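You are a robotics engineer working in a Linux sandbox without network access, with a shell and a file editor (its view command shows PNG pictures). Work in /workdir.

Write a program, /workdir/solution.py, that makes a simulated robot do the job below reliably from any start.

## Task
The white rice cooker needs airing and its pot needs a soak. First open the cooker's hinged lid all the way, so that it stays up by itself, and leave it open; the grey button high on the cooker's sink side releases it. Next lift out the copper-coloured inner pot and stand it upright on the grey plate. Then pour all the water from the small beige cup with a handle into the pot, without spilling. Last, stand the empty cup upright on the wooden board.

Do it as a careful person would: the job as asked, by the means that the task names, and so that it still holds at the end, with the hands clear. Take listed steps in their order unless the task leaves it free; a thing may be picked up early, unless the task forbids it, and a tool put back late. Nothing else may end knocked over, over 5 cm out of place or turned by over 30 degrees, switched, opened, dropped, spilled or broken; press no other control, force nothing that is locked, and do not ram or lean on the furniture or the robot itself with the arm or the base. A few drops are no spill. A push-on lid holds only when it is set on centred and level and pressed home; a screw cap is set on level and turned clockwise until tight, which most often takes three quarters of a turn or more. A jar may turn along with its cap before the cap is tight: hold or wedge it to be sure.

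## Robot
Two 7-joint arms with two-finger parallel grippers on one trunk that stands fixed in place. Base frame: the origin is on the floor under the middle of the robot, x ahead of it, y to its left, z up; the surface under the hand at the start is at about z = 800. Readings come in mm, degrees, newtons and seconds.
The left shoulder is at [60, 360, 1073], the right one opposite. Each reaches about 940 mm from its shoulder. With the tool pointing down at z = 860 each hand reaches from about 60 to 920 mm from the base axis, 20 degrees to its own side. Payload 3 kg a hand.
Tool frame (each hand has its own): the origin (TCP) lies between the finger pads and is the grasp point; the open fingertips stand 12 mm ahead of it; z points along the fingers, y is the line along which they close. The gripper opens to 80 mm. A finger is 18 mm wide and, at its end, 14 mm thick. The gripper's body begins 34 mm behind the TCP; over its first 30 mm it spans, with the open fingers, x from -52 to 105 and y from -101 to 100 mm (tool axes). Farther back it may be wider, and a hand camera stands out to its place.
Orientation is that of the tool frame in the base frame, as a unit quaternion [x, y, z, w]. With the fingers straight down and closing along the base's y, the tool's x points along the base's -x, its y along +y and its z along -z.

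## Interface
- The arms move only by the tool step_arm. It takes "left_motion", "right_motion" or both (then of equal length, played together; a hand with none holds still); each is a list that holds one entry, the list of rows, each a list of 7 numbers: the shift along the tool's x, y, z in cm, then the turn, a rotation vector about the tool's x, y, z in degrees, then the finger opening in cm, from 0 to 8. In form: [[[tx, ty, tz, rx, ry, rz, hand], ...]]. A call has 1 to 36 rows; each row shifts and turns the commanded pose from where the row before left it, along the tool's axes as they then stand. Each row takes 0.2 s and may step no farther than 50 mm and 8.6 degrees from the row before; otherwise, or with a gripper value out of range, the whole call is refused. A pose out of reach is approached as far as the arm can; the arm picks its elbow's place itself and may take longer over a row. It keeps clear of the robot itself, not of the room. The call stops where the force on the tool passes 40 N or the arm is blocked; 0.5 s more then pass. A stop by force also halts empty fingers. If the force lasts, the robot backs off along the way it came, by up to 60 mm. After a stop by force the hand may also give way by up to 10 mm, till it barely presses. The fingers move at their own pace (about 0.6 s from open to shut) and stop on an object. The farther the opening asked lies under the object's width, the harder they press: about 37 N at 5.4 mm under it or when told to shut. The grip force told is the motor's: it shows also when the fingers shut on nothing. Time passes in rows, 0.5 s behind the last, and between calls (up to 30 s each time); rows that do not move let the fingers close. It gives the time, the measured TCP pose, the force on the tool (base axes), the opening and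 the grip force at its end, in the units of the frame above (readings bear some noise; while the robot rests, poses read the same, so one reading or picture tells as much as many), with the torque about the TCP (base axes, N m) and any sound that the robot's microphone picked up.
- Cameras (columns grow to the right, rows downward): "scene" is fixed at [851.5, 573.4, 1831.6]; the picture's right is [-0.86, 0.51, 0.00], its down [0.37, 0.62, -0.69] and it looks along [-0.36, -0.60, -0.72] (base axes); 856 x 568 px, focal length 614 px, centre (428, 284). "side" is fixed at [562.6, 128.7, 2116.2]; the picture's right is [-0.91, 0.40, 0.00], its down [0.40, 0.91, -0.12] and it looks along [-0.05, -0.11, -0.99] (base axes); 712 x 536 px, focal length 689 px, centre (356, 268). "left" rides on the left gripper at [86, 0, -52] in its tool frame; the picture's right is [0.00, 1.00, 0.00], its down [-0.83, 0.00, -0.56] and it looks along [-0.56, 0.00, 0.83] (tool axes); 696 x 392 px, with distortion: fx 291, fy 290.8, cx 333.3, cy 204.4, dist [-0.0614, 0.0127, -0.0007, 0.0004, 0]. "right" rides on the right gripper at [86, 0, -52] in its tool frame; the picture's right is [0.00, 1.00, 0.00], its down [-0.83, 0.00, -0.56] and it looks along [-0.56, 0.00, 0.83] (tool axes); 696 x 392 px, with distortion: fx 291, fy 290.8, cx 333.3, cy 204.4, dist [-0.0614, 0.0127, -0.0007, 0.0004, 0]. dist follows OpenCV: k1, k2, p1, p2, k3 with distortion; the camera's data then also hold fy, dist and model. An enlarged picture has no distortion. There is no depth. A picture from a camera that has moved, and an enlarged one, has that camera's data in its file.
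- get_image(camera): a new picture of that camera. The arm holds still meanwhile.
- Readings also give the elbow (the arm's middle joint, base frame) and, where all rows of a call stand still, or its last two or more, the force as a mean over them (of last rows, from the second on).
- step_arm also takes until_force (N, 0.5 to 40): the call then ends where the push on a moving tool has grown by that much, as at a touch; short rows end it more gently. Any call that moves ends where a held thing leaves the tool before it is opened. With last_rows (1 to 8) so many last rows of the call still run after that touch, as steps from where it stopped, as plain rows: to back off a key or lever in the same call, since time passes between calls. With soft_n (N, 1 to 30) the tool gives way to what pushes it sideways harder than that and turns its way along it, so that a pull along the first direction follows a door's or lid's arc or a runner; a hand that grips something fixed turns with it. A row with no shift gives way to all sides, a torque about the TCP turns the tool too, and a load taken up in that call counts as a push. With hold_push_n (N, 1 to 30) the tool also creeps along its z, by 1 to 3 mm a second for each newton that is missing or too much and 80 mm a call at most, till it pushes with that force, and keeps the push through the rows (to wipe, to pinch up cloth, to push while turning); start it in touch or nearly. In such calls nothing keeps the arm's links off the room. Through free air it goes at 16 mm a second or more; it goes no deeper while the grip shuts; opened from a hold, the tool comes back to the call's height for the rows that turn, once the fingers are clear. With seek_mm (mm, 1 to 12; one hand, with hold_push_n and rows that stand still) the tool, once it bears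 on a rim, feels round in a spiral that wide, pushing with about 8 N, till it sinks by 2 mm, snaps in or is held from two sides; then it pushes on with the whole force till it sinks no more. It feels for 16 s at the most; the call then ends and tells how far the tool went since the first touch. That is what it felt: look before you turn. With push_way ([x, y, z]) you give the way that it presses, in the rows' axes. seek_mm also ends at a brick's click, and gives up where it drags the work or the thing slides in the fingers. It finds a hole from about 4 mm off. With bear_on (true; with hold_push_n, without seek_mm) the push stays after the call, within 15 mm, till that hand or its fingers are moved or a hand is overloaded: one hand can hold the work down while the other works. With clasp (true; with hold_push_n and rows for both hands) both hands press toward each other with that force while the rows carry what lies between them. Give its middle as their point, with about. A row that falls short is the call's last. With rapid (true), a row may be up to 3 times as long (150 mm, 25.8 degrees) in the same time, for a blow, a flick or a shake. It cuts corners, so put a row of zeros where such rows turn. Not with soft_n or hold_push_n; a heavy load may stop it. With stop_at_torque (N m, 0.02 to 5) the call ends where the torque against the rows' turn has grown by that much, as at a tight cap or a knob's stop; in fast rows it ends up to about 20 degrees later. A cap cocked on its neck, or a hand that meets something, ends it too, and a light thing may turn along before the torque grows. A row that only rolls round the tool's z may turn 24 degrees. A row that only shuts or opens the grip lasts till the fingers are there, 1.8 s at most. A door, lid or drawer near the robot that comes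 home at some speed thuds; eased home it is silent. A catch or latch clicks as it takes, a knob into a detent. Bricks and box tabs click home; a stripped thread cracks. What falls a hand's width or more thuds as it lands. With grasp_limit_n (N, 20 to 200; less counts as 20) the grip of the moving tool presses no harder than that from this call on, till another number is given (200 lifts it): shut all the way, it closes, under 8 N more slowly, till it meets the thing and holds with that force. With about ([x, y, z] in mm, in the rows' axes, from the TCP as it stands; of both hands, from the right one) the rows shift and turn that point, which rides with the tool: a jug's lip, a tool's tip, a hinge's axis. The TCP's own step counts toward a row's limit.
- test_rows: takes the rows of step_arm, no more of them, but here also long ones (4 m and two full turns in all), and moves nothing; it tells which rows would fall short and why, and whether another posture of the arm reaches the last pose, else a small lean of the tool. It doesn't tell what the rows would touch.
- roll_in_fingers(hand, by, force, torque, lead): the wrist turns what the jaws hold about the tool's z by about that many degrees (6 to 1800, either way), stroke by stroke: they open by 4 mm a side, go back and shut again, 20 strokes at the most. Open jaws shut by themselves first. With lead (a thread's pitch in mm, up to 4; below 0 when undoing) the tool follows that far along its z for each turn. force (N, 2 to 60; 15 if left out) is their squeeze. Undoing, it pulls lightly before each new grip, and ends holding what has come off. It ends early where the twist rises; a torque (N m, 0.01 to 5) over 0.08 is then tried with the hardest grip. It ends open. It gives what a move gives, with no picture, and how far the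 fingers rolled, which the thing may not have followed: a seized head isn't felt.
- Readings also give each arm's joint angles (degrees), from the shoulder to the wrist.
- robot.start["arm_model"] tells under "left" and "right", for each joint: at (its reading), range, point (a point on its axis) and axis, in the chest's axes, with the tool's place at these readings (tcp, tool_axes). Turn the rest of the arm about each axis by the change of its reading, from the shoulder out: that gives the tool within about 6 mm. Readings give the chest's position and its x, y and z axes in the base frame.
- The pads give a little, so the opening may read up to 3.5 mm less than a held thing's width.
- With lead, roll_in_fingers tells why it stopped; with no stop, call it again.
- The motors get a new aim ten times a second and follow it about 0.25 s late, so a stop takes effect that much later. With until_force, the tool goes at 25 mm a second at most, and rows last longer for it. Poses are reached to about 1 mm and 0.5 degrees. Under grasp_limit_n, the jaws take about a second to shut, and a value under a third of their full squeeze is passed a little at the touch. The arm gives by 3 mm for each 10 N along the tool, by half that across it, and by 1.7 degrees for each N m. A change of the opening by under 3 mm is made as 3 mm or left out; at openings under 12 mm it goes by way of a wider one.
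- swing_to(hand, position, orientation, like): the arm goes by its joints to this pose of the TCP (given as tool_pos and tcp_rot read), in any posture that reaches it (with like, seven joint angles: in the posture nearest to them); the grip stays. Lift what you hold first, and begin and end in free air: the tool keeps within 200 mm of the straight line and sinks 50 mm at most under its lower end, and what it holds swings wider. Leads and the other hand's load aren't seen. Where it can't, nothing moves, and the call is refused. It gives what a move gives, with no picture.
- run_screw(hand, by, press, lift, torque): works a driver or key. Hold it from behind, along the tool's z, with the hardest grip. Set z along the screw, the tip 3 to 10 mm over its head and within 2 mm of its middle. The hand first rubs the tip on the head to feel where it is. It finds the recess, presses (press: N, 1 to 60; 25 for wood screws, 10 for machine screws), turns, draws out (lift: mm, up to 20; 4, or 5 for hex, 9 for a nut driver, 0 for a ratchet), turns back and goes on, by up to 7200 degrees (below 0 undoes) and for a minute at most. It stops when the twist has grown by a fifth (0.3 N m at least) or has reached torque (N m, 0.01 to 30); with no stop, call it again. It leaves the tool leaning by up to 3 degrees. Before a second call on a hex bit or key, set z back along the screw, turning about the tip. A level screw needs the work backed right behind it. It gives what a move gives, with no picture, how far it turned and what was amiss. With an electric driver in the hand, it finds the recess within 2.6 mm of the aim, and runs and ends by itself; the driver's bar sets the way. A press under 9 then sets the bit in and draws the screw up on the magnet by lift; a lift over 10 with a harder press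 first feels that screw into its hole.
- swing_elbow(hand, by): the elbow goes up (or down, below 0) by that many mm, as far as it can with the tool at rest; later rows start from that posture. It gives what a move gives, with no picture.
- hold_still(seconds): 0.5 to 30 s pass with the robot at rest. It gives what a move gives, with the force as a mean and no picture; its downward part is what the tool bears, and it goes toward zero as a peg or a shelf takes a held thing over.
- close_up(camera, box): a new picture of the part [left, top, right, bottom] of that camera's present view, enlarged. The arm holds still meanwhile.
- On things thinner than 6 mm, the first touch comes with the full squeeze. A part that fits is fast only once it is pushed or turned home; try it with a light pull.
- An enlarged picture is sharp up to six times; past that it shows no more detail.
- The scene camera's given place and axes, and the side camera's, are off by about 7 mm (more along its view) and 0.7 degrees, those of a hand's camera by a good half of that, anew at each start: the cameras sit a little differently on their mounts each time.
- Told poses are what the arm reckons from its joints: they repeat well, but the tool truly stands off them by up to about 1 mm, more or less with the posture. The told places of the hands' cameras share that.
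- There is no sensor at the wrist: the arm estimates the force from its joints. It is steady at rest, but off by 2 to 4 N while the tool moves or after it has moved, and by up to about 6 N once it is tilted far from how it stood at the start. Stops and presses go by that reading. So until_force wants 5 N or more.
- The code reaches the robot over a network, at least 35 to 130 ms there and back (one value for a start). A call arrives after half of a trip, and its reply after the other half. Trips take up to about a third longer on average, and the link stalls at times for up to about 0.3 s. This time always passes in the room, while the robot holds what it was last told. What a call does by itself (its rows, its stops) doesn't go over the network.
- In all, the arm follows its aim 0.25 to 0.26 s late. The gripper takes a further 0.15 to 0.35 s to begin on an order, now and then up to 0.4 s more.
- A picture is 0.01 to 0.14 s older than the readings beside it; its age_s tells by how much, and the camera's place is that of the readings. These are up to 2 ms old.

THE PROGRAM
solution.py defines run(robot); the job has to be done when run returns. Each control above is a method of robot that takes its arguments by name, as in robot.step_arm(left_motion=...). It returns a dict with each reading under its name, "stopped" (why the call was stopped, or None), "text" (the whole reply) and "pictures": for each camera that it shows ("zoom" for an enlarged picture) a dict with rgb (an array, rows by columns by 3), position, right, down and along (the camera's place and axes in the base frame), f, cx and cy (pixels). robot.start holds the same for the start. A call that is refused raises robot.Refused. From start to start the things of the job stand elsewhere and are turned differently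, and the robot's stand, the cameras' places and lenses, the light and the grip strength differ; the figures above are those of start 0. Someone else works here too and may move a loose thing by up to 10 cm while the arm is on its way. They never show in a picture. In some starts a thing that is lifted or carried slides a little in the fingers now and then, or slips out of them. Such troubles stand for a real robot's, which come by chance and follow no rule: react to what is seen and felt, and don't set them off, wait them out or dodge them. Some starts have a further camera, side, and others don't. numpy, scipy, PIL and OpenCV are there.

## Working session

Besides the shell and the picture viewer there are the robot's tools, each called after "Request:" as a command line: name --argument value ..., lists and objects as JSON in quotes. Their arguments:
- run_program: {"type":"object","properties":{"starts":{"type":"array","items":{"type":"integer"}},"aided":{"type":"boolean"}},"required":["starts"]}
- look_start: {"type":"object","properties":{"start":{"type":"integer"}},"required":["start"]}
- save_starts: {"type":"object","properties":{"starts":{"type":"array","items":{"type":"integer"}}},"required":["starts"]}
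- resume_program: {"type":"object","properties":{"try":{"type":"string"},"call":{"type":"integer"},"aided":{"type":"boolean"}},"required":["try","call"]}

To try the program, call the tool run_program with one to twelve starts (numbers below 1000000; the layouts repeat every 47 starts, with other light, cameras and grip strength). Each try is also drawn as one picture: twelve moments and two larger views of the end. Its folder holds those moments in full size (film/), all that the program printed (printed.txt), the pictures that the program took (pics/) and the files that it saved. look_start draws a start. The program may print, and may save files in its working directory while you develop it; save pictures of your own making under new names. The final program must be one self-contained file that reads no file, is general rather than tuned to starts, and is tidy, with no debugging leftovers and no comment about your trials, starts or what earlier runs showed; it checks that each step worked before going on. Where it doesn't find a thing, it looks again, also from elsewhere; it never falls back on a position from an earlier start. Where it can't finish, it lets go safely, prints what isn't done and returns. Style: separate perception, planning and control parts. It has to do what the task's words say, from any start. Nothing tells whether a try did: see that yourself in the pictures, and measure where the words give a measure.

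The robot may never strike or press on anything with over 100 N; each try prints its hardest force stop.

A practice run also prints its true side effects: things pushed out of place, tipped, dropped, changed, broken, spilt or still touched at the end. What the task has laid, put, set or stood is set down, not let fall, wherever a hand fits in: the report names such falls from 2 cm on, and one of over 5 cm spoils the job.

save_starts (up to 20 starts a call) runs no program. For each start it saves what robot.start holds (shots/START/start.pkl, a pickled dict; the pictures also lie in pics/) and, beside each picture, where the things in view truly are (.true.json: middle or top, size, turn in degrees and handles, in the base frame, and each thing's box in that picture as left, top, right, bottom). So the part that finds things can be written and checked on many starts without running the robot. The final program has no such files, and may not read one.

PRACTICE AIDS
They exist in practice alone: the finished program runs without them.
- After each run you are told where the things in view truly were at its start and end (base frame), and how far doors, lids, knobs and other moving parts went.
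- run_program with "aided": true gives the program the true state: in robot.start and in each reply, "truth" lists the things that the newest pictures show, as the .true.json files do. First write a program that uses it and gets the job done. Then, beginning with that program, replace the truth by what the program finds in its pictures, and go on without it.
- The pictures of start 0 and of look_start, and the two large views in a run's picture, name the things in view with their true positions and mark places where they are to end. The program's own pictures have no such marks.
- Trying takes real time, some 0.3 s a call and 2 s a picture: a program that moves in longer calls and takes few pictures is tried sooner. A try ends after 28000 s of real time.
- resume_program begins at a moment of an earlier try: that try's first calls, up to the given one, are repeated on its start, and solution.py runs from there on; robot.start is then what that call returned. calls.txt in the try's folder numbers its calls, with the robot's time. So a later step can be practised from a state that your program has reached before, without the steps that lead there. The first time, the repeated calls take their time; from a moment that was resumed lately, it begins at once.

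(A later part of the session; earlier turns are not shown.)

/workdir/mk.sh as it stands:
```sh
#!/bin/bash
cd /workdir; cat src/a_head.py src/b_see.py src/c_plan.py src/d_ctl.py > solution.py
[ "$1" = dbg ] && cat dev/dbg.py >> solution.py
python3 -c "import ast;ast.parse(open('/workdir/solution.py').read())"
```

```bash
cd /workdir && cat src/c_plan.py
```

```text
# ======================================================================================
# Planning
# ======================================================================================
class ArmModel:
    """One arm's kinematics, for many postures at once. Joint angles are in radians."""

    def __init__(self, start, side):
        model = start["arm_model"][side]
        chest, axes = np.array(start["chest position"]), np.array(start["chest axes"])
        self.zero = np.radians(model["at"])
        self.low, self.high = np.radians(model["range"]).T
        self.points = chest + np.array(model["point"]) @ axes
        self.axes = unit(np.array(model["axis"]) @ axes)
        tool_axes = np.array(model["tool_axes"]) @ axes
        self.tool = Pose(chest + np.array(model["tcp"]) @ axes, frame(tool_axes[2], tool_axes[0]))
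        self.shoulder = self.points[0]

    def forward(self, q):
        """Tool poses, and each joint's point and axis."""
        R, t = np.eye(3)[None].repeat(len(q), axis=0), np.zeros((len(q), 3))
        points, axes = [], []
        for point, axis, angle in zip(self.points, self.axes, (q - self.zero).T):
            points.append(R @ point + t)
            axes.append(R @ axis)
            cross = np.cross(np.eye(3), axis)
            angle = angle[:, None, None]
            R = R @ (np.eye(3) + np.sin(angle) * cross + (1 - np.cos(angle)) * (cross @ cross))
            t = points[-1] - R @ point
        return Pose(R @ self.tool.p + t, R @ self.tool.R), np.stack(points, axis=1), np.stack(axes, axis=1)

    def solve(self, q, goal, rounds):
        """Postures near q that reach the goals, and how far they miss."""
        for _ in range(rounds + 1):
            tool, points, axes = self.forward(q)
            error = np.hstack([(goal.p - tool.p) / 300,
                               Rotation.from_matrix(goal.R @ tool.R.transpose(0, 2, 1)).as_rotvec()])
            rates = np.concatenate([np.cross(axes, tool.p[:, None] - points) / 300, axes], axis=2)
            inverse = rates @ np.linalg.inv(rates.transpose(0, 2, 1) @ rates + 1e-3 * np.eye(6))
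            relax = -0.03 * (2 * (q - self.low) / (self.high - self.low) - 1) ** 9
            error_left = error - np.einsum("nj,njk->nk", relax, rates)
            step = relax + np.einsum("njk,nk->nj", inverse, error_left)
            q = np.clip(q + step / np.maximum(1, np.abs(step).max(axis=1, keepdims=True) / 0.3), self.low, self.high)
        return q, np.linalg.norm(error, axis=1)

    def natural(self, goal):
        """Elbow-up postures that reach the goals, and how far they miss."""
        q = np.tile(np.radians([0.0, 0, 0, 100, 0, 80, -45]), (len(goal.p), 1))
        q[:, 0] = np.radians(bearing(goal.p - 200 * goal.R[..., 2] - self.shoulder)) * np.sign(self.axes[0, 2])
        tool, _, axes = self.forward(q)
        rest = Rotation.from_matrix(goal.R @ tool.R.transpose(0, 2, 1)).as_rotvec()
        q[:, 6] += (rest * axes[:, 6]).sum(axis=1)
        return self.solve(np.clip(q, self.low, self.high), goal, 25)

    def strain(self, q, miss):
        """The cost of postures: near joint limits, stretched, twisted or short of the goal."""
        room = np.degrees(np.minimum(q - self.low, self.high - q))
        near_limit = np.maximum(0, 1 - room / [35, 25, 35, 20, 35, 25, 30]) ** 2
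        stretched = np.maximum(0, 1 - (np.degrees(q[:, 3]) - 27) / 30) ** 2
        twisted = 0.1 * q[:, 2] ** 2 + 0.04 * q[:, 4] ** 2
        return near_limit.sum(axis=1) + stretched + twisted + np.minimum(300 * np.maximum(0, miss - 0.004), 30)


def box_points(x, y, z):
    return np.stack(np.meshgrid(x, y, z), axis=-1).reshape(-1, 3)


FINGER_POINTS = box_points([-9, 9], [-54, 0, 54], [FINGERTIP, -15])
PALM_POINTS = np.vstack([box_points([-30, 30], [-101, -50, 0, 50, 101], [-34, -95]),
                         box_points([-52], [-20, 20], [-34, -70]),
                         box_points([65, 110], [-22, 22], [-35, -85]),
                         box_points([-45, 45], [-45, 45], [-140])])
HAND_POINTS = np.vstack([FINGER_POINTS, PALM_POINTS])
LINK_R = 85.0


class Room:
    """What an arm has to keep off: upright cylinders, the clutter at the counter's back, the other arm."""

    def __init__(self, cylinders, clutter, other_arm):
        self.cylinders = np.array(cylinders, float).reshape(-1, 4)       # x, y, radius, top
        self.clutter, self.other_arm = clutter, other_arm

    def clearance(self, points):
        x, y, z = np.moveaxis(points, -1, 0)
        gap = z - COUNTER_Z
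        for cx, cy, radius, top in self.cylinders:
            gap = np.minimum(gap, np.maximum(np.hypot(x - cx, y - cy) - radius, z - top))
        front, side, top = self.clutter
        gap = np.minimum(gap, np.maximum(np.maximum(front - x, y - side), z - top))
        for ball in self.other_arm:
            gap = np.minimum(gap, np.linalg.norm(points - ball[:3], axis=-1) - ball[3])
        return gap


def arm_balls(model, q):
    """Balls (x, y, z, radius) that cover an arm."""
    tool, points, _ = model.forward(q[None])
    shoulder, elbow, wrist, flange = points[0, [0, 3, 4, 6]]
    links = [shoulder - 170 * UP, shoulder, (shoulder + elbow) / 2, elbow, (elbow + wrist) / 2, wrist, flange]
    palm = tool.p[0] + np.array([[0, -65, -62], [0, 0, -62], [0, 65, -62], [80, 0, -60], [0, 0, -25]]) @ tool.R[0].T
    return [(*p, LINK_R) for p in links] + [(*p, 45) for p in palm]


def cooker_cylinders(cooker, lid_open):
    body = [(*on_cooker(cooker, [0, n, 0])[:2], 125, DECK_Z if lid_open else 1042) for n in (-25, 25)]
    lid = [(*on_cooker(cooker, [u, -152, 0])[:2], 36, 1262) for u in (-85, -30, 30, 85)]
    return body + lid


def stacked(poses):
    return Pose(np.array([pose.p for pose in poses]), np.array([pose.R for pose in poses]))


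class Planner:
    """Ranks poses and paths for one arm, from where that arm now is."""

    def __init__(self, model, joints, pose, room):
        self.model, self.joints, self.pose, self.room = model, joints, pose, room

    def _cost(self, q, miss, goal, body, margin):
        _, joints, _ = self.model.forward(q)
        hand = self.room.clearance(goal.p[:, None] + body @ goal.R.transpose(0, 2, 1)).min(axis=1)
        links = np.stack([joints[:, 3], (joints[:, 3] + joints[:, 4]) / 2, joints[:, 4]], axis=1)
        gap = np.minimum(hand, self.room.clearance(links).min(axis=1) - LINK_R)
        return self.model.strain(q, miss) + 4 * np.clip(1 - gap / margin, 0, 3) ** 2

    def pose_costs(self, poses, body=HAND_POINTS, margin=50):
        goal = stacked(poses)
        return self._cost(*self.model.natural(goal), goal, body, margin)

    def path_costs(self, paths, body=HAND_POINTS, margin=50):
        """Costs of equally long paths that begin at the present pose."""
        q = np.tile(self.joints, (len(paths), 1))
        costs, effort = [], 0
        for stage in zip(*paths):
            goal, before = stacked(stage), q
            q, miss = self.model.solve(q, goal, 3)
            costs.append(self._cost(q, miss, goal, body, margin))
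            effort += np.linalg.norm(q - before, axis=1)
        return np.max(costs, axis=0) + np.mean(costs, axis=0) + 0.5 * costs[-1] + 0.06 * effort

    def routes(self, goal):
        """Paths for the empty hand to a pose, the best first."""
        start = self.pose
        tilt = swing(start.R[:, 2], goal.R[:, 2])
        rest = (tilt @ start.R).T @ goal.R
        roll = np.degrees(np.arctan2(rest[1, 0], rest[0, 0]))
        lean = Rotation.from_matrix(tilt).as_rotvec()
        paths = []
        for height, back in ((0, 0), (1100, 0), (1220, 0), (1340, 0), (1220, 120), (1340, 160)):
            a, b = (at_height(p, max(p[2], height)) for p in (start.p, goal.p))
            for twist in (roll, roll - np.copysign(360, roll)):
                across = [Pose(a + t * (b - a) - back * np.sin(np.pi * t) * heading(0),
                               Rotation.from_rotvec(t * lean).as_matrix() @ start.R @ turn(UP, t * twist))
                          for t in np.linspace(0, 1, 19)]
                paths.append([Pose((start.p + a) / 2, start.R), *across, Pose((b + goal.p) / 2, goal.R), goal])
        return ranked(paths, self.path_costs(paths))

    def looks(self, target, distance, bearings, elevations):
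        """Poses from which the camera looks at the target, the best first."""
        poses, extra = [], []
        for rank, elevation in enumerate(elevations):
            for side in bearings:
                way = np.cos(np.radians(elevation)) * heading(side) + np.sin(np.radians(elevation)) * UP
                for roll in range(0, 360, 30):
                    poses.append(camera_pose(target + distance * way, -way, side, roll))
                    gap, angle = pose_gap(self.pose, poses[-1])
                    extra.append(0.15 * rank + gap / 3000 + angle / 600)
        return ranked(poses, self.pose_costs(poses) + extra)

    def carries(self, anchor, stations, yaw):
        """Paths that take a held thing's anchor through the stations and turn it about the upright."""
        corners = np.array([anchor, *stations])
        run = np.concatenate([[0], np.cumsum(np.linalg.norm(np.diff(corners, axis=0), axis=1) + 1e-6)])
        along = np.sort(np.concatenate([run[1:], np.linspace(0, run[-1], 17)[1:-1]]))
        places = np.column_stack([np.interp(along, run, corners[:, k]) for k in range(3)])
        return [[shifted(turned(self.pose, anchor, turn(UP, angle * s / run[-1])), place - anchor)
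                 for s, place in zip(along, places)]
                for angle in (wrap(yaw), wrap(yaw) - np.copysign(360, wrap(yaw)))]


def ranked(options, costs):
    return [options[k] for k in np.argsort(costs)]


def camera_pose(place, along, top, roll=0):
    """The tool pose that puts the camera at place; unrolled, its picture's top is toward that bearing."""
    down = frame(along, -heading(top))[:, 0]
    axes = np.column_stack([np.cross(down, along), down, along]) @ turn(UP, roll + 1e-9)
    R = axes @ CAMERA_AXES.T
    R = frame(R[:, 2], R[:, 0])
    return Pose(place - R @ CAMERA_PLACE, R)


def survey_pose(side):
    """High over its side of the counter, with the camera straight down."""
    return camera_pose(np.array([410.0, 260.0 if side == "left" else -260.0, 1400.0]), -UP, 180)


def pitched(toward, pitch):
    return np.cos(np.radians(pitch)) * heading(toward) - np.sin(np.radians(pitch)) * UP


def front_view_pose(cooker):
    return Pose(on_cooker(cooker, [0, 300, 1050]), frame(pitched(cooker.front + 180, 20), UP))


def button_pose(cooker, gap):
    """The shut fingertips at this distance before the button."""
    R = frame(pitched(cooker.front + 180, 10), UP)
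    return Pose(on_cooker(cooker, [0, BUTTON_OUT + gap, BUTTON_Z]) - FINGERTIP * R[:, 2], R)


def rim_pose(pot, side, radius, height):
    """The fingers astride the pot's rim at that bearing from its middle, along the pot's axis."""
    tilt = swing(UP, pot.axis)
    return Pose(pot.rim + tilt @ (radius * heading(side) + height * UP), tilt @ frame(-UP, heading(side - 90)))


def flange_pose(pot, side, radius, height):
    """The fingers above and below the pot's flange, coming from that bearing."""
    place = pot.rim + swing(UP, pot.axis) @ (radius * heading(side)) + height * UP
    return Pose(place, frame(pitched(side + 180, 25), heading(side - 90)))


def held_points(pose, outlines):
    """The hand and what it holds, as points in the tool frame."""
    return np.vstack([HAND_POINTS] + [(outline.points - pose.p) @ pose.R for outline in outlines])


def pot_points(pose, pot):
    return held_points(pose, [circle(pot.rim - depth * pot.axis, radius, 12, pot.axis)
                              for depth, radius in ((0, POT_R), (POT_HEIGHT, 85))])


def plan_pot_carry(planner, pot, cooker, plate, height):
    """Paths that take the lifted pot off the cooker and hold its rim at that height over the plate."""
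    clear = on_cooker(cooker, [-255, 25, pot.rim[2]])
    stations = [clear, at_height(clear + 0.4 * (plate - clear), height), at_height(plate, height)]
    if level_distance(pot.rim, cooker.centre) > 200:
        stations = [at_height(pot.rim, height), (pot.rim + plate) / 2 * [1, 1, 0] + height * UP, stations[-1]]
    paths = [path + [shifted(path[-1], (STANDING_RIM_Z + 40 - height) * UP)]
             for yaw in range(0, 360, 15) for path in planner.carries(pot.rim, stations, yaw)]
    hides = [0.3 * max(0, np.cos(np.radians(bearing(path[-1].p - plate) + 100))) for path in paths]
    costs = planner.path_costs(paths, pot_points(planner.pose, pot), 25) + hides
    return [path[:-1] for path in ranked(paths, costs)]


CUP_LEAN, CUP_GRIP_DEPTH = 30.0, 15.0


def cup_pose(rim, yaw):
    """The fingers on both sides of an upright cup, leaning toward that bearing, the camera behind."""
    R = frame(pitched(yaw, 90 - CUP_LEAN), -heading(yaw))
    return Pose(rim - CUP_GRIP_DEPTH * UP - 4 * R[:, 2], R)


def cup_in_hand(pose):
    """Where a cup's rim is in a hand that took it by cup_pose, and that hand's yaw."""
    grip = cup_pose(np.zeros(3), 0)
    return pose.p - pose.R @ grip.R.T @ grip.p, float(bearing(pose.R[:, 1]) - 90)


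def plan_cup_grasps(planner, cup, hover):
    """Yaws at which the hand can take the cup without meeting its handle, the best first."""
    off_handle = [sign * angle for sign in (1, -1) for angle in (0, 12, 24, 36, 48, 132, 144, 156, 168, 180)]
    yaws = [cup.handle + angle for angle in off_handle]
    extra = [0.25 * (abs(angle) < 30) + 0.1 * (40 < abs(angle) < 140) for angle in off_handle]
    low, high = (planner.pose_costs([cup_pose(cup.rim + lift * UP, yaw) for yaw in yaws], margin=20)
                 for lift in (0, hover))
    return ranked(yaws, low + high + extra)


def tipping(mouth, yaw, toward, tilts):
    """Poses that tip the held cup toward a bearing, low over this point of the pot's mouth."""
    upright = cup_pose(-CUP_R * heading(toward), yaw)          # its lip lies on the origin
    poses = []
    for tilt in tilts:
        pose = turned(upright, np.zeros(3), turn(heading(toward + 90), tilt))
        lowest = (pose.p + PALM_POINTS @ pose.R.T)[:, 2].min()
        poses.append(shifted(pose, mouth + 15 * heading(toward) + max(25, 22 - lowest) * UP))
    return poses


POUR_TILTS = np.arange(0.0, 111.0, 10.0)
Pour = namedtuple("Pour", "carry tipping yaw toward offset")


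def plan_pours(planner, pot, height):
    """Ways to bring the held cup over the pot and tip it out, the best first."""
    rim, held_yaw = cup_in_hand(planner.pose)
    nearer = heading(bearing(planner.model.shoulder - pot.rim))
    pours, extra = [], []
    for yaw in range(0, 360, 20):
        for aside, offset in ((0, 0), (40, 0), (-40, 0), (40, 25), (-40, 25)):
            poses = tipping(pot.rim + offset * nearer, yaw, yaw + aside, POUR_TILTS)
            above = at_height(cup_in_hand(poses[0])[0], height)
            for carry in planner.carries(rim, [at_height(rim, height), above], yaw - held_yaw):
                pours.append(Pour(carry, poses, yaw, yaw + aside, offset * nearer))
                extra.append(0.4 * bool(aside) + 0.6 * bool(offset))
    return ranked(pours, planner.path_costs([pour.carry + pour.tipping for pour in pours], PALM_POINTS, 20) + extra)


def plan_cup_carry(planner, spot, height):
    """Paths that bring the held cup upright over the spot where it is to stand, the best first."""
    rim, _ = cup_in_hand(planner.pose)
    paths = [path + [shifted(path[-1], (spot[2] + CUP_HEIGHT - height) * UP)]
             for yaw in range(0, 360, 15)
             for path in planner.carries(rim, [at_height(rim, height), at_height(spot, height)], yaw)]
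    return [path[:-1] for path in ranked(paths, planner.path_costs(paths, margin=30))]
```

```bash
cd /workdir && cat src/d_ctl.py; cat dev/dbg.py; cat dev/dv.py
```

```text
# ======================================================================================
# Control
# ======================================================================================
Pace = namedtuple("Pace", "mm degrees eased")        # mean step of a row
FREE, NEAR = Pace(42, 7.5, False), Pace(16, 4, False)
LOADED, GENTLE = Pace(15, 4.5, True), Pace(5, 2.5, True)
FEELING, CREEPING = Pace(5, 2, False), Pace(1.5, 1, False)
MAX_ROWS = 36


def rows_between(poses, opening):
    rows = []
    for a, b in zip(poses, poses[1:]):
        spin = np.degrees(Rotation.from_matrix(a.R.T @ b.R).as_rotvec())
        rows.append([float(v) for v in (*(a.R.T @ (b.p - a.p) / 10), *spin, opening / 10)])
    return rows


def paced(poses, pace):
    """A path as runs of poses, one run for a call and one step of it for a row."""
    steps = [max(gap / pace.mm, angle / pace.degrees, 1e-3) for gap, angle in map(pose_gap, poses, poses[1:])]
    run = np.concatenate([[0], np.cumsum(steps)])
    places, rotations = stacked(poses)
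    blend = Slerp(run, Rotation.from_matrix(rotations))
    calls = int(np.ceil(run[-1] / MAX_ROWS))
    t = np.linspace(0, 1, max(int(np.ceil(run[-1] / calls)), 4 if pace.eased else 1) + 1)
    if pace.eased:
        t = (1 - np.cos(np.pi * t)) / 2
    for call in range(calls):
        at = np.minimum((call + t) / calls, 1) * run[-1]
        yield list(map(Pose, np.column_stack([np.interp(at, run, axis) for axis in places.T]), blend(at).as_matrix()))


class Arm:
    """One arm with its gripper and camera."""

    def __init__(self, robot, side, readings):
        self.robot, self.side, self.readings = robot, side, readings
        self.model = ArmModel(robot.start, side)
        self.opening = self.width
        self.held = None
        self.lens = None

    @property
    def pose(self):
        return Pose(np.array(self.readings[self.side + "_tool_pos"], float),
                    Rotation.from_quat(self.readings[self.side + "_tcp_rot"]).as_matrix())

    @property
    def joints(self):
        return np.radians(self.readings[self.side + "_joint angles"])

    @property
    def width(self):
        return self.readings[self.side + "_gripper_width"]

    def _step(self, rows, **options):
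        self.readings.update(self.robot.step_arm(**{self.side + "_motion": [rows]}, **options))
        stopped = self.readings["stopped"]
        if self.held and ("left the tool" in (stopped or "") or self.width < self.held.least_width):
            name, self.held = self.held.name, None
            raise Slipped(f"the {name} slipped out of the {self.side} hand")
        return stopped

    def _play(self, poses, pace, **options):
        for run in paced([self.pose, *poses], pace):
            stopped = self._step(rows_between(run, self.opening), **options)
            if stopped:
                return stopped
        return None

    def reaches(self, poses):
        rows = rows_between([self.pose, *poses], self.opening)
        return "every row is in reach" in self.robot.test_rows(**{self.side + "_motion": [rows]})["text"]

    def first_reachable(self, options, path=lambda option: option):
        for option in options[:8]:
            if self.reaches(path(option)):
                return option
        raise Trouble(f"the {self.side} arm has no way to where it is needed")

    def follow(self, poses, pace):
        stopped = self._play(poses, pace)
        gap, angle = pose_gap(self.pose, poses[-1])
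        if stopped or gap > 12 or angle > 5:
            raise Trouble(f"the {self.side} hand did not get where it was sent ({stopped or 'out of reach'})")

    def move(self, pose, pace=NEAR):
        self.follow([pose], pace)

    def shift(self, by, pace=NEAR):
        self.move(shifted(self.pose, by), pace)

    def feel(self, pose, pace=CREEPING, force=6):
        """Go toward a pose; tell whether a touch ended the move."""
        return bool(self._play([pose], pace, until_force=force))

    def set_fingers(self, opening):
        self.held, self.opening = None, opening
        self._step([[0, 0, 0, 0, 0, 0, opening / 10]] * 2)

    def grasp(self, hold):
        self.set_fingers(0)
        if not hold.least_width <= self.width <= hold.most_width:
            raise Trouble(f"the {self.side} hand has no proper hold of the {hold.name}")
        self.held = hold

    def wait(self, seconds):
        self._step([[0, 0, 0, 0, 0, 0, self.opening / 10]] * round(seconds / 0.2))

    def look(self):
        picture = self.robot.get_image(camera=self.side)["pictures"][self.side]
        return View(picture, self.lens)


Hold = namedtuple("Hold", "name least_width most_width")
RIM_PINCH, FLANGE_PINCH, WALL_GRIP = Hold("pot", 7, 16), Hold("pot", 1.5, 11), Hold("pot", 0.8, 6)
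CUP_GRIP = Hold("cup", 56, 72)

POT_CARRY_Z, CUP_CARRY_Z = 1015.0, 1035.0        # heights of their rims
CUP_HOVER = 85.0
WORK_MIDDLE, WORK_REACH = np.array([430.0, 0.0, COUNTER_Z]), (290, 620)


class Job:
    """The steps of the job, and what is known about the things."""

    def __init__(self, robot):
        self.robot = robot
        readings = dict(robot.start)
        self.left, self.right = Arm(robot, "left", readings), Arm(robot, "right", readings)
        self.cooker = self.plate = self.pot = self.cup = self.board = None
        self.lid_open = False

    # ---- moving and looking ----------------------------------------------------------
    def planner(self, arm, ignore=()):
        other = self.right if arm is self.left else self.left
        cylinders = [(0, 0, 40, 2000)]
        clutter = (650, 0, 1100)
        if self.cooker:
            cylinders += cooker_cylinders(self.cooker, self.lid_open)
            clutter = (self.cooker.centre[0] - 75, self.cooker.centre[1] - 150, 1100)
        if self.plate is not None:
            cylinders.append((*self.plate[:2], PLATE_R, PLATE_Z))
        if self.pot and "pot" not in ignore:
            cylinders.append((*self.pot.rim[:2], POT_R + 2, self.pot.rim[2] + 2))
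        if self.cup and "cup" not in ignore:
            cylinders.append((*self.cup.rim[:2], HANDLE_R, self.cup.rim[2]))
        return Planner(arm.model, arm.joints, arm.pose, Room(cylinders, clutter, arm_balls(other.model, other.joints)))

    def travel(self, arm, goal):
        gap, angle = pose_gap(arm.pose, goal)
        if gap > 4 or angle > 2:
            arm.follow(arm.first_reachable(self.planner(arm).routes(goal)), FREE)

    def park(self, arm):
        self.travel(arm, survey_pose(arm.side))

    def look_at(self, arm, target, distance, bearings, elevations, find):
        """What find sees of a target, from up to three different places."""
        tried = []
        for pose in self.planner(arm).looks(target, distance, bearings, elevations):
            if all(np.linalg.norm(pose.p - other) > 0.3 * distance for other in tried):
                tried.append(pose.p)
                try:
                    self.travel(arm, pose)
                except Trouble:
                    continue
                found = find(arm.look())
                if found is not None or len(tried) >= 3:
                    return found
        return None

    def look_down_at(self, arm, target, distance, find):
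        return self.look_at(arm, target, distance, range(0, 360, 45), (85, 72, 60), find)

    def search(self, name, find, *arms):
        """Look over the counter from above; failing that, look at its parts from nearer by."""
        for arm in arms:
            self.park(arm)
            found = find(arm.look())
            if found is not None:
                return found
        for arm in arms:
            for y in (100, 350) if arm is self.left else (-100, -400):
                found = self.look_down_at(arm, WORK_MIDDLE + [0, y, 0], 450, find)
                if found is not None:
                    return found
        raise Trouble(f"the {name} is not to be seen")

    def survey(self):
        """Calibrate the hand cameras, and find the cooker and the things that stand on the counter."""
        for arm in (self.left, self.right):
            arm.lens = calibrate(View(self.robot.start["pictures"][arm.side]), arm.width)
            self.cooker = self.cooker or find_cooker(View(self.robot.start["pictures"][arm.side], arm.lens))
        for arm in (self.right, self.left):
            if arm.lens is None:
                self.park(arm)
                arm.lens = calibrate(arm.look(), arm.width)
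        self.cup = self.search("cup", lambda view: find_cup(view, WORK_MIDDLE + CUP_HEIGHT * UP, WORK_REACH),
                               self.right, self.left)

    # ---- the lid ---------------------------------------------------------------------
    def open_lid(self):
        left = self.left
        if self.cooker is None:
            self.cooker = self.look_at(left, np.array([780.0, 80.0, 1000.0]), 520, (150, 170, 190), (50, 40),
                                       find_cooker)
        if self.cooker is None:
            raise Trouble("the cooker is not to be seen")
        left.set_fingers(0)
        self.travel(left, front_view_pose(self.cooker))
        for gap in (45, 8):
            self.cooker = find_front(left.look(), self.cooker)
            if self.cooker is None:
                left.shift(-60 * left.pose.R[:, 2] + 100 * UP)
                raise Trouble("the cooker's button is not to be seen")
            left.move(button_pose(self.cooker, gap))
        left.feel(button_pose(self.cooker, -BUTTON_TRAVEL - 1), force=9)
        left.follow([button_pose(self.cooker, 50), front_view_pose(self.cooker)], NEAR)
        self.travel(self.right, self.watch_pose())
        angle = find_lid_angle(self.right.look(), self.cooker)
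        if angle is None or angle < LID_OPEN - 5:
            raise Trouble("the lid is not fully open")
        self.lid_open = True

    # ---- the pot ---------------------------------------------------------------------
    def watch_pose(self):
        """Beside the cooker, where the right hand sees pot and lid and is ready to help."""
        return flange_pose(Pot(at_height(self.cooker.centre, SEATED_RIM_Z), UP), self.cooker.front + 109, 215, 115)

    def lift_pot(self):
        """Take the pot by its wall and lift it clear of the cooker.

        In the cooker only the edge of its flange can be pinched. So the left hand raises the pot by
        that, and the right hand holds it for a moment while the left takes a firm grip lower down.
        """
        left, right = self.left, self.right
        left_side, right_side = self.cooker.front + 38, self.cooker.front + 109
        self.pot = Pot(at_height(self.cooker.centre, SEATED_RIM_Z), UP)
        left.set_fingers(30)
        right.set_fingers(24)
        self.travel(right, self.watch_pose())
        self.travel(left, rim_pose(self.pot, left_side, 94.5, 120))
        seen = find_resting_pot(left.look(), self.pot.rim, 100)
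        if seen is None:
            raise Trouble("the pot is not to be seen in the cooker")
        self.pot = Pot(at_height(seen.rim, SEATED_RIM_Z), UP)
        self.cooker = self.cooker._replace(centre=at_height(seen.rim, DECK_Z))
        left.follow([rim_pose(self.pot, left_side, 94.5, height) for height in (60, 20)], NEAR)
        left.feel(rim_pose(self.pot, left_side, 94.5, 1))
        left.grasp(RIM_PINCH)
        pinch = self.pot.rim + 94.5 * heading(left_side) - left.pose.p
        left.shift(55 * UP, GENTLE)

        raised = Pot(self.pot.rim + 55 * UP, UP)
        self.pot = find_held_pot(right.look(), raised, left.pose.p + pinch)
        if self.pot is None:
            raise Trouble("the pot has not come up with the hand")
        right.move(flange_pose(self.pot, right_side, 140, 3))
        right.feel(flange_pose(self.pot, right_side, 103, 1), FEELING)
        right.grasp(FLANGE_PINCH)
        left.set_fingers(30)
        left.feel(shifted(left.pose, -31 * UP - 6 * heading(left_side)), FEELING)
        left.grasp(WALL_GRIP)
        right.set_fingers(26)
        back = heading(right_side)
        right.follow([shifted(right.pose, 40 * back), self.watch_pose()], NEAR)

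        held_at = left.pose.p + 14 * UP
        self.pot = find_held_pot(right.look(), Pot(held_at - 89 * heading(left_side), UP), held_at)
        if self.pot is None:
            raise Trouble("the pot is not to be seen in the hand")
        self.steer_pot(at_height(self.cooker.centre, self.pot.rim[2] + 5), GENTLE)
        self.steer_pot(at_height(self.cooker.centre, DECK_Z + POT_HEIGHT + 25), GENTLE)

    def steer_pot(self, rim, pace):
        """Bring the held pot upright, with its rim's middle at that place."""
        self.move_pot([shifted(turned(self.left.pose, self.pot.rim, swing(self.pot.axis, UP)), rim - self.pot.rim)],
                      pace)

    def move_pot(self, poses, pace):
        before = self.left.pose
        self.left.follow(poses, pace)
        after = self.left.pose
        spin = after.R @ before.R.T
        self.pot = Pot(after.p + spin @ (self.pot.rim - before.p), spin @ self.pot.axis)

    def stand_pot(self):
        left, right = self.left, self.right
        right.set_fingers(80)
        self.plate = self.search("plate", lambda view: find_plate(view, WORK_MIDDLE, WORK_REACH), right)
        for _ in range(4):
            paths = plan_pot_carry(self.planner(left, ["pot"]), self.pot, self.cooker, self.plate, POT_CARRY_Z)
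            if level_distance(self.pot.rim, self.plate) > 30:
                self.move_pot(left.first_reachable(paths), LOADED)
            seen = self.look_at(right, self.plate + 70 * UP, 430, range(-130, -50, 15), (33, 40), self.see_pot_over_plate)
            if seen is None:
                raise Trouble("the plate is not to be seen under the pot")
            self.pot, self.plate = seen
            if level_distance(self.pot.rim, self.plate) < 30:
                break
        self.steer_pot(at_height(self.plate, STANDING_RIM_Z + 16), GENTLE)
        if not left.feel(shifted(left.pose, -32 * UP)):
            raise Trouble("the pot did not meet the plate")
        left.set_fingers(34)
        left.shift(70 * UP, FEELING)
        self.park(left)
        self.pot = find_resting_pot(right.look(), at_height(self.plate, STANDING_RIM_Z), 40)
        if self.pot is None:
            raise Trouble("the pot is not to be seen on the plate")

    def see_pot_over_plate(self, view):
        pot = find_held_pot(view, self.pot, self.left.pose.p + 14 * UP)
        plate = find_plate(view, self.plate, 130)
        return None if pot is None or plate is None else (pot, plate)

    # ---- the cup ---------------------------------------------------------------------
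    def take_cup(self):
        right = self.right
        right.set_fingers(80)
        near = self.cup.rim

        def with_handle(view):
            cup = find_cup(view, near, 130)
            return cup if cup and cup.handle is not None else None

        self.cup = self.look_down_at(right, near, 260, with_handle)
        if self.cup is None:
            raise Trouble("the cup is not to be seen")
        yaw = plan_cup_grasps(self.planner(right, ["cup"]), self.cup, CUP_HOVER)[0]
        self.travel(right, cup_pose(self.cup.rim + CUP_HOVER * UP, yaw))
        seen = find_cup(right.look(), self.cup.rim, 12)
        if seen is None or level_distance(seen.rim, self.cup.rim) > 8:
            raise Trouble("the cup has moved")
        self.cup = self.cup._replace(rim=seen.rim)
        right.move(cup_pose(seen.rim + 40 * UP, yaw))
        if right.feel(cup_pose(seen.rim, yaw), FEELING):
            right.shift(60 * UP)
            raise Trouble("the fingers met the cup")
        right.grasp(CUP_GRIP)
        right.shift(30 * UP, GENTLE)

    def pour(self):
        right = self.right
        pours = plan_pours(self.planner(right, ["cup"]), self.pot, CUP_CARRY_Z)
        pour = right.first_reachable(pours, lambda option: option.carry + option.tipping)
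        right.follow(pour.carry, LOADED)
        self.pot = find_resting_pot(self.left.look(), self.pot.rim, 120) or self.pot
        poses = tipping(self.pot.rim + pour.offset, pour.yaw, pour.toward, POUR_TILTS)
        right.move(poses[0], GENTLE)
        right.follow(poses[1:], Pace(8, 3.2, False))
        right.wait(2.0)
        right.follow(poses[-2::-1], Pace(16, 6, False))
        right.move(pour.carry[-1], LOADED)

    def stand_cup(self):
        right = self.right
        self.board = self.search("board", lambda view: find_board(view, WORK_MIDDLE, (400, 700)), self.left)
        right.follow(right.first_reachable(plan_cup_carry(self.planner(right, ["cup"]), self.board.centre, CUP_CARRY_Z)),
                     LOADED)
        _, yaw = cup_in_hand(right.pose)
        rim = self.board.centre + CUP_HEIGHT * UP
        right.move(cup_pose(rim + 50 * UP, yaw), LOADED)
        right.look()
        find_board(self.left.look(), self.board.centre, 260)
        right.move(cup_pose(rim + 14 * UP, yaw), GENTLE)
        if not right.feel(cup_pose(rim - 10 * UP, yaw)):
            raise Trouble("the cup did not meet the board")
        right.set_fingers(80)
        right.shift(70 * UP, FEELING)
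        self.cup = Cup(rim, None)

        def cup_and_water(view):
            cup = find_cup(view, rim, 60)
            return cup and (cup, holds_water(view, cup))

        self.cup, water = self.look_down_at(right, rim, 260, cup_and_water)
        self.park(right)


def run(robot):
    job = Job(robot)
    for step in (job.survey, job.open_lid, job.lift_pot, job.stand_pot, job.take_cup, job.pour, job.stand_cup):
        step()


# ---------------------------------------------------------------- dev only
import pickle as _pk, time as _tm, traceback as _tb
np.set_printoptions(precision=1, suppress=True, linewidth=220)
_S = {'truth': {}, 'n': 0, 'pic': None, 'depth': 0}
def _fmt(v):
    if isinstance(v, tuple): return '(' + ' '.join(_fmt(x) for x in v) + ')'
    if isinstance(v, np.ndarray): return str(np.round(v, 3).tolist()) if np.abs(v).max() <= 1.001 else str(np.round(v, 1).tolist())
    if isinstance(v, float): return '%.1f' % v
    return str(v)
def _tr(name):
    t = _S['truth'].get(name)
    if not t: return '-'
    c = np.array(t['centre'])
    if name == 'cup': c = c - 15 * heading(t['yaw'])
    return '%s yaw %s tilt %s now %s' % (_fmt(c), t.get('yaw'), t.get('tilt'), t.get('now'))
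class _Robot:
    def __init__(s, r): s._r = r; s.start = r.start; s.Refused = r.Refused; s._note(r.start)
    def _note(s, rep):
        for t in rep.get('truth', []) or []: _S['truth'][t['name']] = t
    def __getattr__(s, k):
        f = getattr(s._r, k)
        def g(**kw):
            rep = f(**kw); s._note(rep)
            if k == 'test_rows' and 'every row' not in rep['text']: print('    TEST', rep['text'][:200].replace('\n', ' '))
            if k == 'step_arm':
                side = 'left' if 'left_motion' in kw else 'right'
                heard = [l for l in rep['text'].split('\n') if 'heard' in l]
                print('  %5.1f %s %2d p%s w%.1f F%s q%s %s %s' % (rep['time'], side[0], len(kw[side + '_motion'][0]), np.array(rep[side + '_tool_pos']), rep[side + '_gripper_width'],
                      np.round(rep[side + '_wrist_force']).astype(int), np.round(rep[side + '_joint angles']).astype(int), (rep['stopped'] or '')[:75], heard or ''))
                if rep[side + '_grip_force'] > 10 and rep[side + '_gripper_width'] > .5 and _S['truth']:
                    print('          held', _tr('cup' if rep[side + '_gripper_width'] > 40 else 'inner pot'))
            return rep
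        return g
_vi = View.__init__
def _vinit(s, picture, lens=None):
    _vi(s, picture, lens); s.picture = picture; s.lens = lens
View.__init__ = _vinit
def _wrap(name, what):
    f = globals()[name]
    def g(view, *a):
        _S['depth'] += 1; t = _tm.time()
        try: r = f(view, *a)
        finally: _S['depth'] -= 1
        _S['n'] += 1
        print('SEE %d %s -> %s | true %s (%.1fs)' % (_S['n'], name, _fmt(r) if name != 'calibrate' else (r and r.shift), _tr(what), _tm.time() - t))
        pl = lambda v: (type(v).__name__, tuple(v)) if hasattr(v, '_fields') else v
        _pk.dump(dict(name=name, picture=view.picture, lens=view.lens and tuple(view.lens), args=[pl(x) for x in a], result=pl(r), truth=dict(_S['truth'])), open('see_%02d_%s.pkl' % (_S['n'], name), 'wb'))
        return r
    globals()[name] = g
for _n, _w in dict(calibrate='', find_cooker='rice cooker lid', find_front='rice cooker lid', find_lid_angle='rice cooker lid', find_resting_pot='inner pot', find_held_pot='inner pot',
                   find_plate='side plate', find_cup='cup', find_board='wooden board', holds_water='cup', find_held_cup='cup', board_under='wooden board', pot_is_wet='inner pot').items():
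    if _n in globals(): _wrap(_n, _w)
def _wrapm(name):
    f = getattr(Job, name)
    def g(s, *a, **k):
        print('==', name)
        try: return f(s, *a, **k)
        except Trouble as e: print('!! TROUBLE in', name, e); raise
    setattr(Job, name, g)
for _n in [n for n in vars(Job) if not n.startswith('_') and n not in ('planner', 'travel', 'park', 'watch_pose', 'move_pot', 'look_at', 'look_down_at', 'steer_pot', 'see_pot_over_plate') and callable(getattr(Job, n))]: _wrapm(_n)
_run = run
def run(robot):
    try: _run(_Robot(robot))
    except Exception: _tb.print_exc(file=__import__('sys').stdout)
import sys,pickle,time,json,glob,os
exec(open('/workdir/src/a_head.py').read()+open('/workdir/src/b_see.py').read())
sys.path.insert(0,'/workdir/dev'); import mont,cam
np.set_printoptions(precision=2,suppress=True,linewidth=200)
def mklens(pic,w=80):
    return calibrate(View(pic),w)
def shot(s):
    d=pickle.load(open(f'/workdir/shots/{s}/start.pkl','rb')); th={}
    for f in glob.glob(f'/workdir/shots/{s}/pics/*.true.json'):
        for t in json.load(open(f))['things']: th[t['name']]=t
    return d,th
def draw(pic,v,*outs,k=2):
    im=cv2.resize(np.ascontiguousarray(pic['rgb'][:,:,::-1]),None,fx=k,fy=k,interpolation=cv2.INTER_CUBIC)
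    for o,col in zip(outs,[(0,0,255),(0,255,0),(255,0,255),(255,255,0),(0,255,255)]*5):
        for u in v.project(o.points if hasattr(o,'points') else o):
            if np.isfinite(u).all() and np.abs(u).max()<3000: cv2.circle(im,tuple(np.round((u*k+(k-1)/2)*16).astype(int)),22,col,-1,cv2.LINE_AA,4)
    return im
```

```bash
cd /workdir && ./mk.sh dbg && ls runs | tail -3
```

```text
015_start1
016_start1
017_start1
```

Request:
run_program --starts '[1]' --aided true

```text
start 1: the program ran to its end; ended at 66 s after 38 calls; force stops 0; side effects: inner pot is still touched; picture: runs/018_start1/film.png
truly, at the start (base frame, mm): rice cooker lid middle [767.0, 110.0, 1016.0], turned to 1.5 degrees (shut 0.0, open 86.0); side plate middle [337.0, 160.0, 810.0], turned 6.0 degrees; cup middle [362.0, -34.0, 834.0], turned -7.0 degrees; wooden board middle [485.0, -324.0, 806.0], turned -12.0 degrees
truly, at the end (base frame, mm): rice cooker lid middle [789.0, -29.0, 1121.0], turned to 86.0 degrees (shut 0.0, open 86.0); inner pot middle [765.0, 107.0, 963.0], turned -94.0 degrees; side plate middle [337.0, 160.0, 810.0], turned 6.0 degrees; cup middle [362.0, -34.0, 834.0], turned -7.0 degrees; wooden board middle [485.0, -324.0, 806.0], turned -12.0 degrees; lid release button middle [745.0, 249.0, 963.0], slid to -0.0 (shut 0.0, open 5.0); rice cooker middle [767.0, 112.0, 894.0], turned -81.0 degrees; cook lever middle [743.0, 264.0, 885.0], slid to -0.0 (shut 0.0, open 14.0); plush cloth middle [568.0, 122.0, 806.0], its own corners [[479.0, 241.0, 803.0], [483.0, 7.0, 804.0], [545.0, 4.0, 808.0], [518.0, 239.0, 809.0]], 58% lying open; hand towel middle [569.0, -67.0, 811.0], its own corners [[490.0, -113.0, 803.0], [500.0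, -118.0, 808.0], [504.0, -135.0, 809.0], [491.0, -111.0, 821.0]], 29% lying open; rice paddle middle [826.0, -232.0, 1054.0], turned 90.0 degrees; stove knob middle [711.0, -212.0, 850.0], turned to 0.0 degrees (shut 0.0, open 160.0); steel pot lid middle [871.0, 382.0, 811.0], turned -90.0 degrees; steel bowl middle [888.0, -224.0, 988.0], turned -90.0 degrees; cast pot lid middle [1036.0, 69.0, 914.0], turned -78.0 degrees; saucepan middle [871.0, -267.0, 966.0], turned -110.0 degrees
truly, parts that move: rice cooker lid turns from 0 (shut) to 86 (open) degrees: 1.5 at the start, 1.5 to 86 on the way, 86 at the end; stove knob turns from 0 (shut) to 160 (open) degrees: 0 at the start, 0 to 0 on the way, 0 at the end; lid release button slides from 0 (shut) to 5 (open) mm: -0 at the start, -0 to 2.4 on the way, -0 at the end; cook lever slides from 0 (shut) to 14 (open) mm: -0 at the start, -0 to -0 on the way, -0 at the end; tap knob turns from 0 (shut) to 180 (open) degrees: 0 at the start, 0 to 0 on the way, 0 at the end; soap pump slides from 0 (shut) to 16 (open) mm: -0 at the start, -0 to -0 on the way, -0 at the end; right soap box clip turns from 0 (shut) to 90 (open) degrees: 60 at the start, 60 to 60 on the way, 60 at the end
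29.0, 1121.0] yaw None tilt None now 86.0 (0.1s)
== lift_pot
   36.5 l  2 p[ 719.8  404.4 1048.9] w29.9 F[0 0 0] q[ -4  32 -22  92  76  96  54]  
   37.9 r  2 p[ 576.7    9.5 1102.2] w24.1 F[-4  4  0] q[  34    4   -2  117 -148    7 -121]  
   45.3 l 33 p[ 698.6  173.9 1104.8] w29.9 F[ 1  0 -2] q[  25   20  -10   86    3   74 -119]  
SEE 10 find_resting_pot -> ([766.3, 110.5, 983.2] [0.0, 0.0, 1.0]) | true [767.0, 112.0, 926.0] yaw -91.0 tilt 0 now None (0.1s)
   47.6 l  7 p[ 696.8  175.4 1006.3] w29.9 F[1 0 0] q[  24   24   -9   96    4   61 -119]  
   50.8 l 13 p[697.2 175.1 993.4] w29.9 F[0 1 0] q[  24   24   -9   97    4   59 -119] stopped in row 13 (left hand): the force on the tool changed by as much as  
   52.2 l  2 p[697.3 175.1 993.5] w11.5 F[0 1 0] q[  24   24   -9   97    4   59 -119]  
          held [764.0, 110.0, 926.0] yaw -93.0 tilt 0 now None
   55.0 l 11 p[ 697.4  175.3 1047.6] w11.2 F[ 1 -1 -5] q[  23   22   -8   93    4   66 -119]  
          held [762.0, 113.0, 974.0] yaw -93.0 tilt 4 now None
SEE 11 find_held_pot -> ([765.1, 113.6, 1032.2] [0.061, -0.042, 0.997]) | true [762.0, 113.0, 974.0] yaw -93.0 tilt 4 now None (0.2s)
   57.4 r  7 p[ 641.8   47.2 1040.2] w24.1 F[-1  2  0] q[  33   20    0  103 -151   10 -117]  
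   59.6 r  8 p[ 674.7   65.8 1036.2] w24.1 F[-2  3  1] q[  33   27   -1   94 -147    6 -120]  
   61.1 r  2 p[ 674.8   66.3 1037.5] w7.2 F[-1  1  3] q[  32   27    0   94 -148    7 -118]  
          held [762.0, 114.0, 973.0] yaw -92.0 tilt 4 now None
   62.3 l  2 p[ 697.3  175.7 1048.3] w30.2 F[-1  0 -1] q[  23   22   -8   93    3   66 -118]  
   64.3 l  7 p[ 701.9  170.7 1017.5] w30.2 F[ 0 -1  0] q[  23   24   -8   94    4   63 -118]  
   66.0 l  2 p[ 702.1  171.8 1017.3] w11.5 F[0 2 0] q[  23   24   -8   94    4   63 -118]  
          held [765.0, 107.0, 963.0] yaw -94.0 tilt 6 now None
!! TROUBLE in lift_pot the left hand has no proper hold of the pot
Traceback (most recent call last):
  File "solution.py", line 1265, in run
    try: _run(_Robot(robot))
         ~~~~^^^^^^^^^^^^^^^
  File "solution.py", line 1200, in run
    step()
    ~~~~^^
  File "solution.py", line 1259, in g
    try: return f(s, *a, **k)
                ~^^^^^^^^^^^^
  File "solution.py", line 1080, in lift_pot
    left.grasp(WALL_GRIP)
    ~~~~~~~~~~^^^^^^^^^^^
  File "solution.py", line 920, in grasp
    raise Trouble(f"the {self.side} hand has no proper hold of the {hold.name}")
<run_path>.Trouble: the left hand has no proper hold of the pot
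```

```bash
cd /workdir && cat runs/018_start1/printed.txt | head -50; ls runs/018_start1 runs/018_start1/pics; cat dev/mont.py
```

```text
== survey
SEE 1 calibrate -> [0.9 1.9 2.2] | true - (0.3s)
SEE 2 find_cooker -> ([762.7, 109.6, 989.0] 97.1) | true [767.0, 110.0, 1016.0] yaw None tilt None now 1.5 (0.2s)
SEE 3 calibrate -> [ 6.1 -1.3  2.7] | true - (0.3s)
== search
    2.8 r  5 p[ 452.6 -260.3 1308.4] w79.9 F[ 1 -1  0] q[ 14  -1  -4  83   8 132  14]  
SEE 4 find_cup -> None | true [347.1, -32.2, 834.0] yaw -7.0 tilt 0 now None (0.3s)
    5.3 l  6 p[ 450.8  260.  1308.4] w79.9 F[ 1 -1  2] q[ 22  -1 -12  83   8 132  14]  
SEE 5 find_cup -> None | true [347.1, -32.2, 834.0] yaw -7.0 tilt 0 now None (0.3s)
    7.8 r  5 p[ 471.7 -131.4 1155.7] w79.9 F[ 1 -1  0] q[ 19   4   2 100  16 107  20]  
SEE 6 find_cup -> ([348.0, -32.0, 868.0] 352.0) | true [347.1, -32.2, 834.0] yaw -7.0 tilt 0 now None (0.3s)
== open_lid
    9.9 l  2 p[ 451.2  260.  1308. ] w0.0 F[ 1 -2  2] q[ 22  -1 -12  83   8 132  14]  
   13.7 l 15 p[ 724.9  407.4 1050. ] w0.0 F[ 0 -2 -1] q[ -5  34 -21  88  75  98  54]  
SEE 7 find_front -> ([767.0, 111.2, 989.0] 99.0) | true [767.0, 110.0, 1016.0] yaw None tilt None now 1.5 (0.2s)
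   16.3 l  8 p[735.4 315.6 963.9] w0.0 F[0 0 1] q[ -1  40 -16  94  87  93  45]  
SEE 8 find_front -> ([766.9, 110.5, 989.0] 99.1) | true [767.0, 110.0, 1016.0] yaw None tilt None now 1.5 (0.2s)
   17.9 l  3 p[740.  277.1 965.4] w0.0 F[ 0 -2  0] q[  2  39 -14  96  89  89  46]  
   20.4 l  9 p[742.4 266.5 965. ] w0.0 F[0 1 1] q[  2  39 -13  95  89  88  46]  ['heard: click']
   23.4 l 12 p[ 719.6  404.3 1048.3] w0.0 F[2 0 0] q[ -3  32 -22  92  76  96  54]  
   29.2 r 24 p[ 406.6  -59.4 1220.1] w79.9 F[-2  0  0] q[  39  -32   -1  135   12   54 -122]  
   34.8 r 24 p[ 577.     9.8 1102.2] w79.9 F[-3  4 -1] q[  34    4   -2  117 -148    7 -120]  
SEE 9 find_lid_angle -> 86.0 | true [789.0, -29.0, 1121.0] yaw None tilt None now 86.0 (0.1s)
== lift_pot
   36.5 l  2 p[ 719.8  404.4 1048.9] w29.9 F[0 0 0] q[ -4  32 -22  92  76  96  54]  
   37.9 r  2 p[ 576.7    9.5 1102.2] w24.1 F[-4  4  0] q[  34    4   -2  117 -148    7 -121]  
   45.3 l 33 p[ 698.6  173.9 1104.8] w29.9 F[ 1  0 -2] q[  25   20  -10   86    3   74 -119]  
SEE 10 find_resting_pot -> ([766.3, 110.5, 983.2] [0.0, 0.0, 1.0]) | true [767.0, 112.0, 926.0] yaw -91.0 tilt 0 now None (0.1s)
   47.6 l  7 p[ 696.8  175.4 1006.3] w29.9 F[1 0 0] q[  24   24   -9   96    4   61 -119]  
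   50.8 l 13 p[697.2 175.1 993.4] w29.9 F[0 1 0] q[  24   24   -9   97    4   59 -119] stopped in row 13 (left hand): the force on the tool changed by as much as  
   52.2 l  2 p[697.3 175.1 993.5] w11.5 F[0 1 0] q[  24   24   -9   97    4   59 -119]  
          held [764.0, 110.0, 926.0] yaw -93.0 tilt 0 now None
   55.0 l 11 p[ 697.4  175.3 1047.6] w11.2 F[ 1 -1 -5] q[  23   22   -8   93    4   66 -119]  
          held [762.0, 113.0, 974.0] yaw -93.0 tilt 4 now None
SEE 11 find_held_pot -> ([765.1, 113.6, 1032.2] [0.061, -0.042, 0.997]) | true [762.0, 113.0, 974.0] yaw -93.0 tilt 4 now None (0.2s)
   57.4 r  7 p[ 641.8   47.2 1040.2] w24.1 F[-1  2  0] q[  33   20    0  103 -151   10 -117]  
   59.6 r  8 p[ 674.7   65.8 1036.2] w24.1 F[-2  3  1] q[  33   27   -1   94 -147    6 -120]  
   61.1 r  2 p[ 674.8   66.3 1037.5] w7.2 F[-1  1  3] q[  32   27    0   94 -148    7 -118]  
          held [762.0, 114.0, 973.0] yaw -92.0 tilt 4 now None
   62.3 l  2 p[ 697.3  175.7 1048.3] w30.2 F[-1  0 -1] q[  23   22   -8   93    3   66 -118]  
   64.3 l  7 p[ 701.9  170.7 1017.5] w30.2 F[ 0 -1  0] q[  23   24   -8   94    4   63 -118]  
   66.0 l  2 p[ 702.1  171.8 1017.3] w11.5 F[0 2 0] q[  23   24   -8   94    4   63 -118]  
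          held [765.0, 107.0, 963.0] yaw -94.0 tilt 6 now None
!! TROUBLE in lift_pot the left hand has no proper hold of the pot
Traceback (most recent call last):
  File "solution.py", line 1265, in run
    try: _run(_Robot(robot))
         ~~~~^^^^^^^^^^^^^^^
  File "solution.py", line 1200, in run
    step()
runs/018_start1:
calls.txt
film
film.png
pics
printed.txt
see_01_calibrate.pkl
see_02_find_cooker.pkl
see_03_calibrate.pkl
see_04_find_cup.pkl
see_05_find_cup.pkl
see_06_find_cup.pkl
see_07_find_front.pkl
see_08_find_front.pkl
see_09_find_lid_angle.pkl
see_10_find_resting_pot.pkl
see_11_find_held_pot.pkl
solution.py

runs/018_start1/pics:
000_left.json
000_left.png
000_right.json
000_right.png
000_scene.json
000_scene.png
000_side.json
000_side.png
003_right.json
003_right.png
007_left.json
007_left.png
010_right.json
010_right.png
015_left.json
015_left.png
017_left.json
017_left.png
027_right.json
027_right.png
033_left.json
033_left.png
039_right.json
039_right.png
import sys, cv2, numpy as np
def mont(files,out,cols=3,w=640):
    ims=[cv2.imread(f) if isinstance(f,str) else f for f in files]
    ims=[cv2.resize(i,(w,int(i.shape[0]*w/i.shape[1])),interpolation=cv2.INTER_AREA) for i in ims if i is not None]
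    h=max(i.shape[0] for i in ims)
    rows=(len(ims)+cols-1)//cols
    M=np.zeros((rows*h,cols*w,3),np.uint8)
    for k,i in enumerate(ims):
        M[(k//cols)*h:(k//cols)*h+i.shape[0],(k%cols)*w:(k%cols+1)*w]=i
    cv2.imwrite(out,M)
if __name__=='__main__':
    mont(sys.argv[4:],sys.argv[1],int(sys.argv[2]),int(sys.argv[3]))
```

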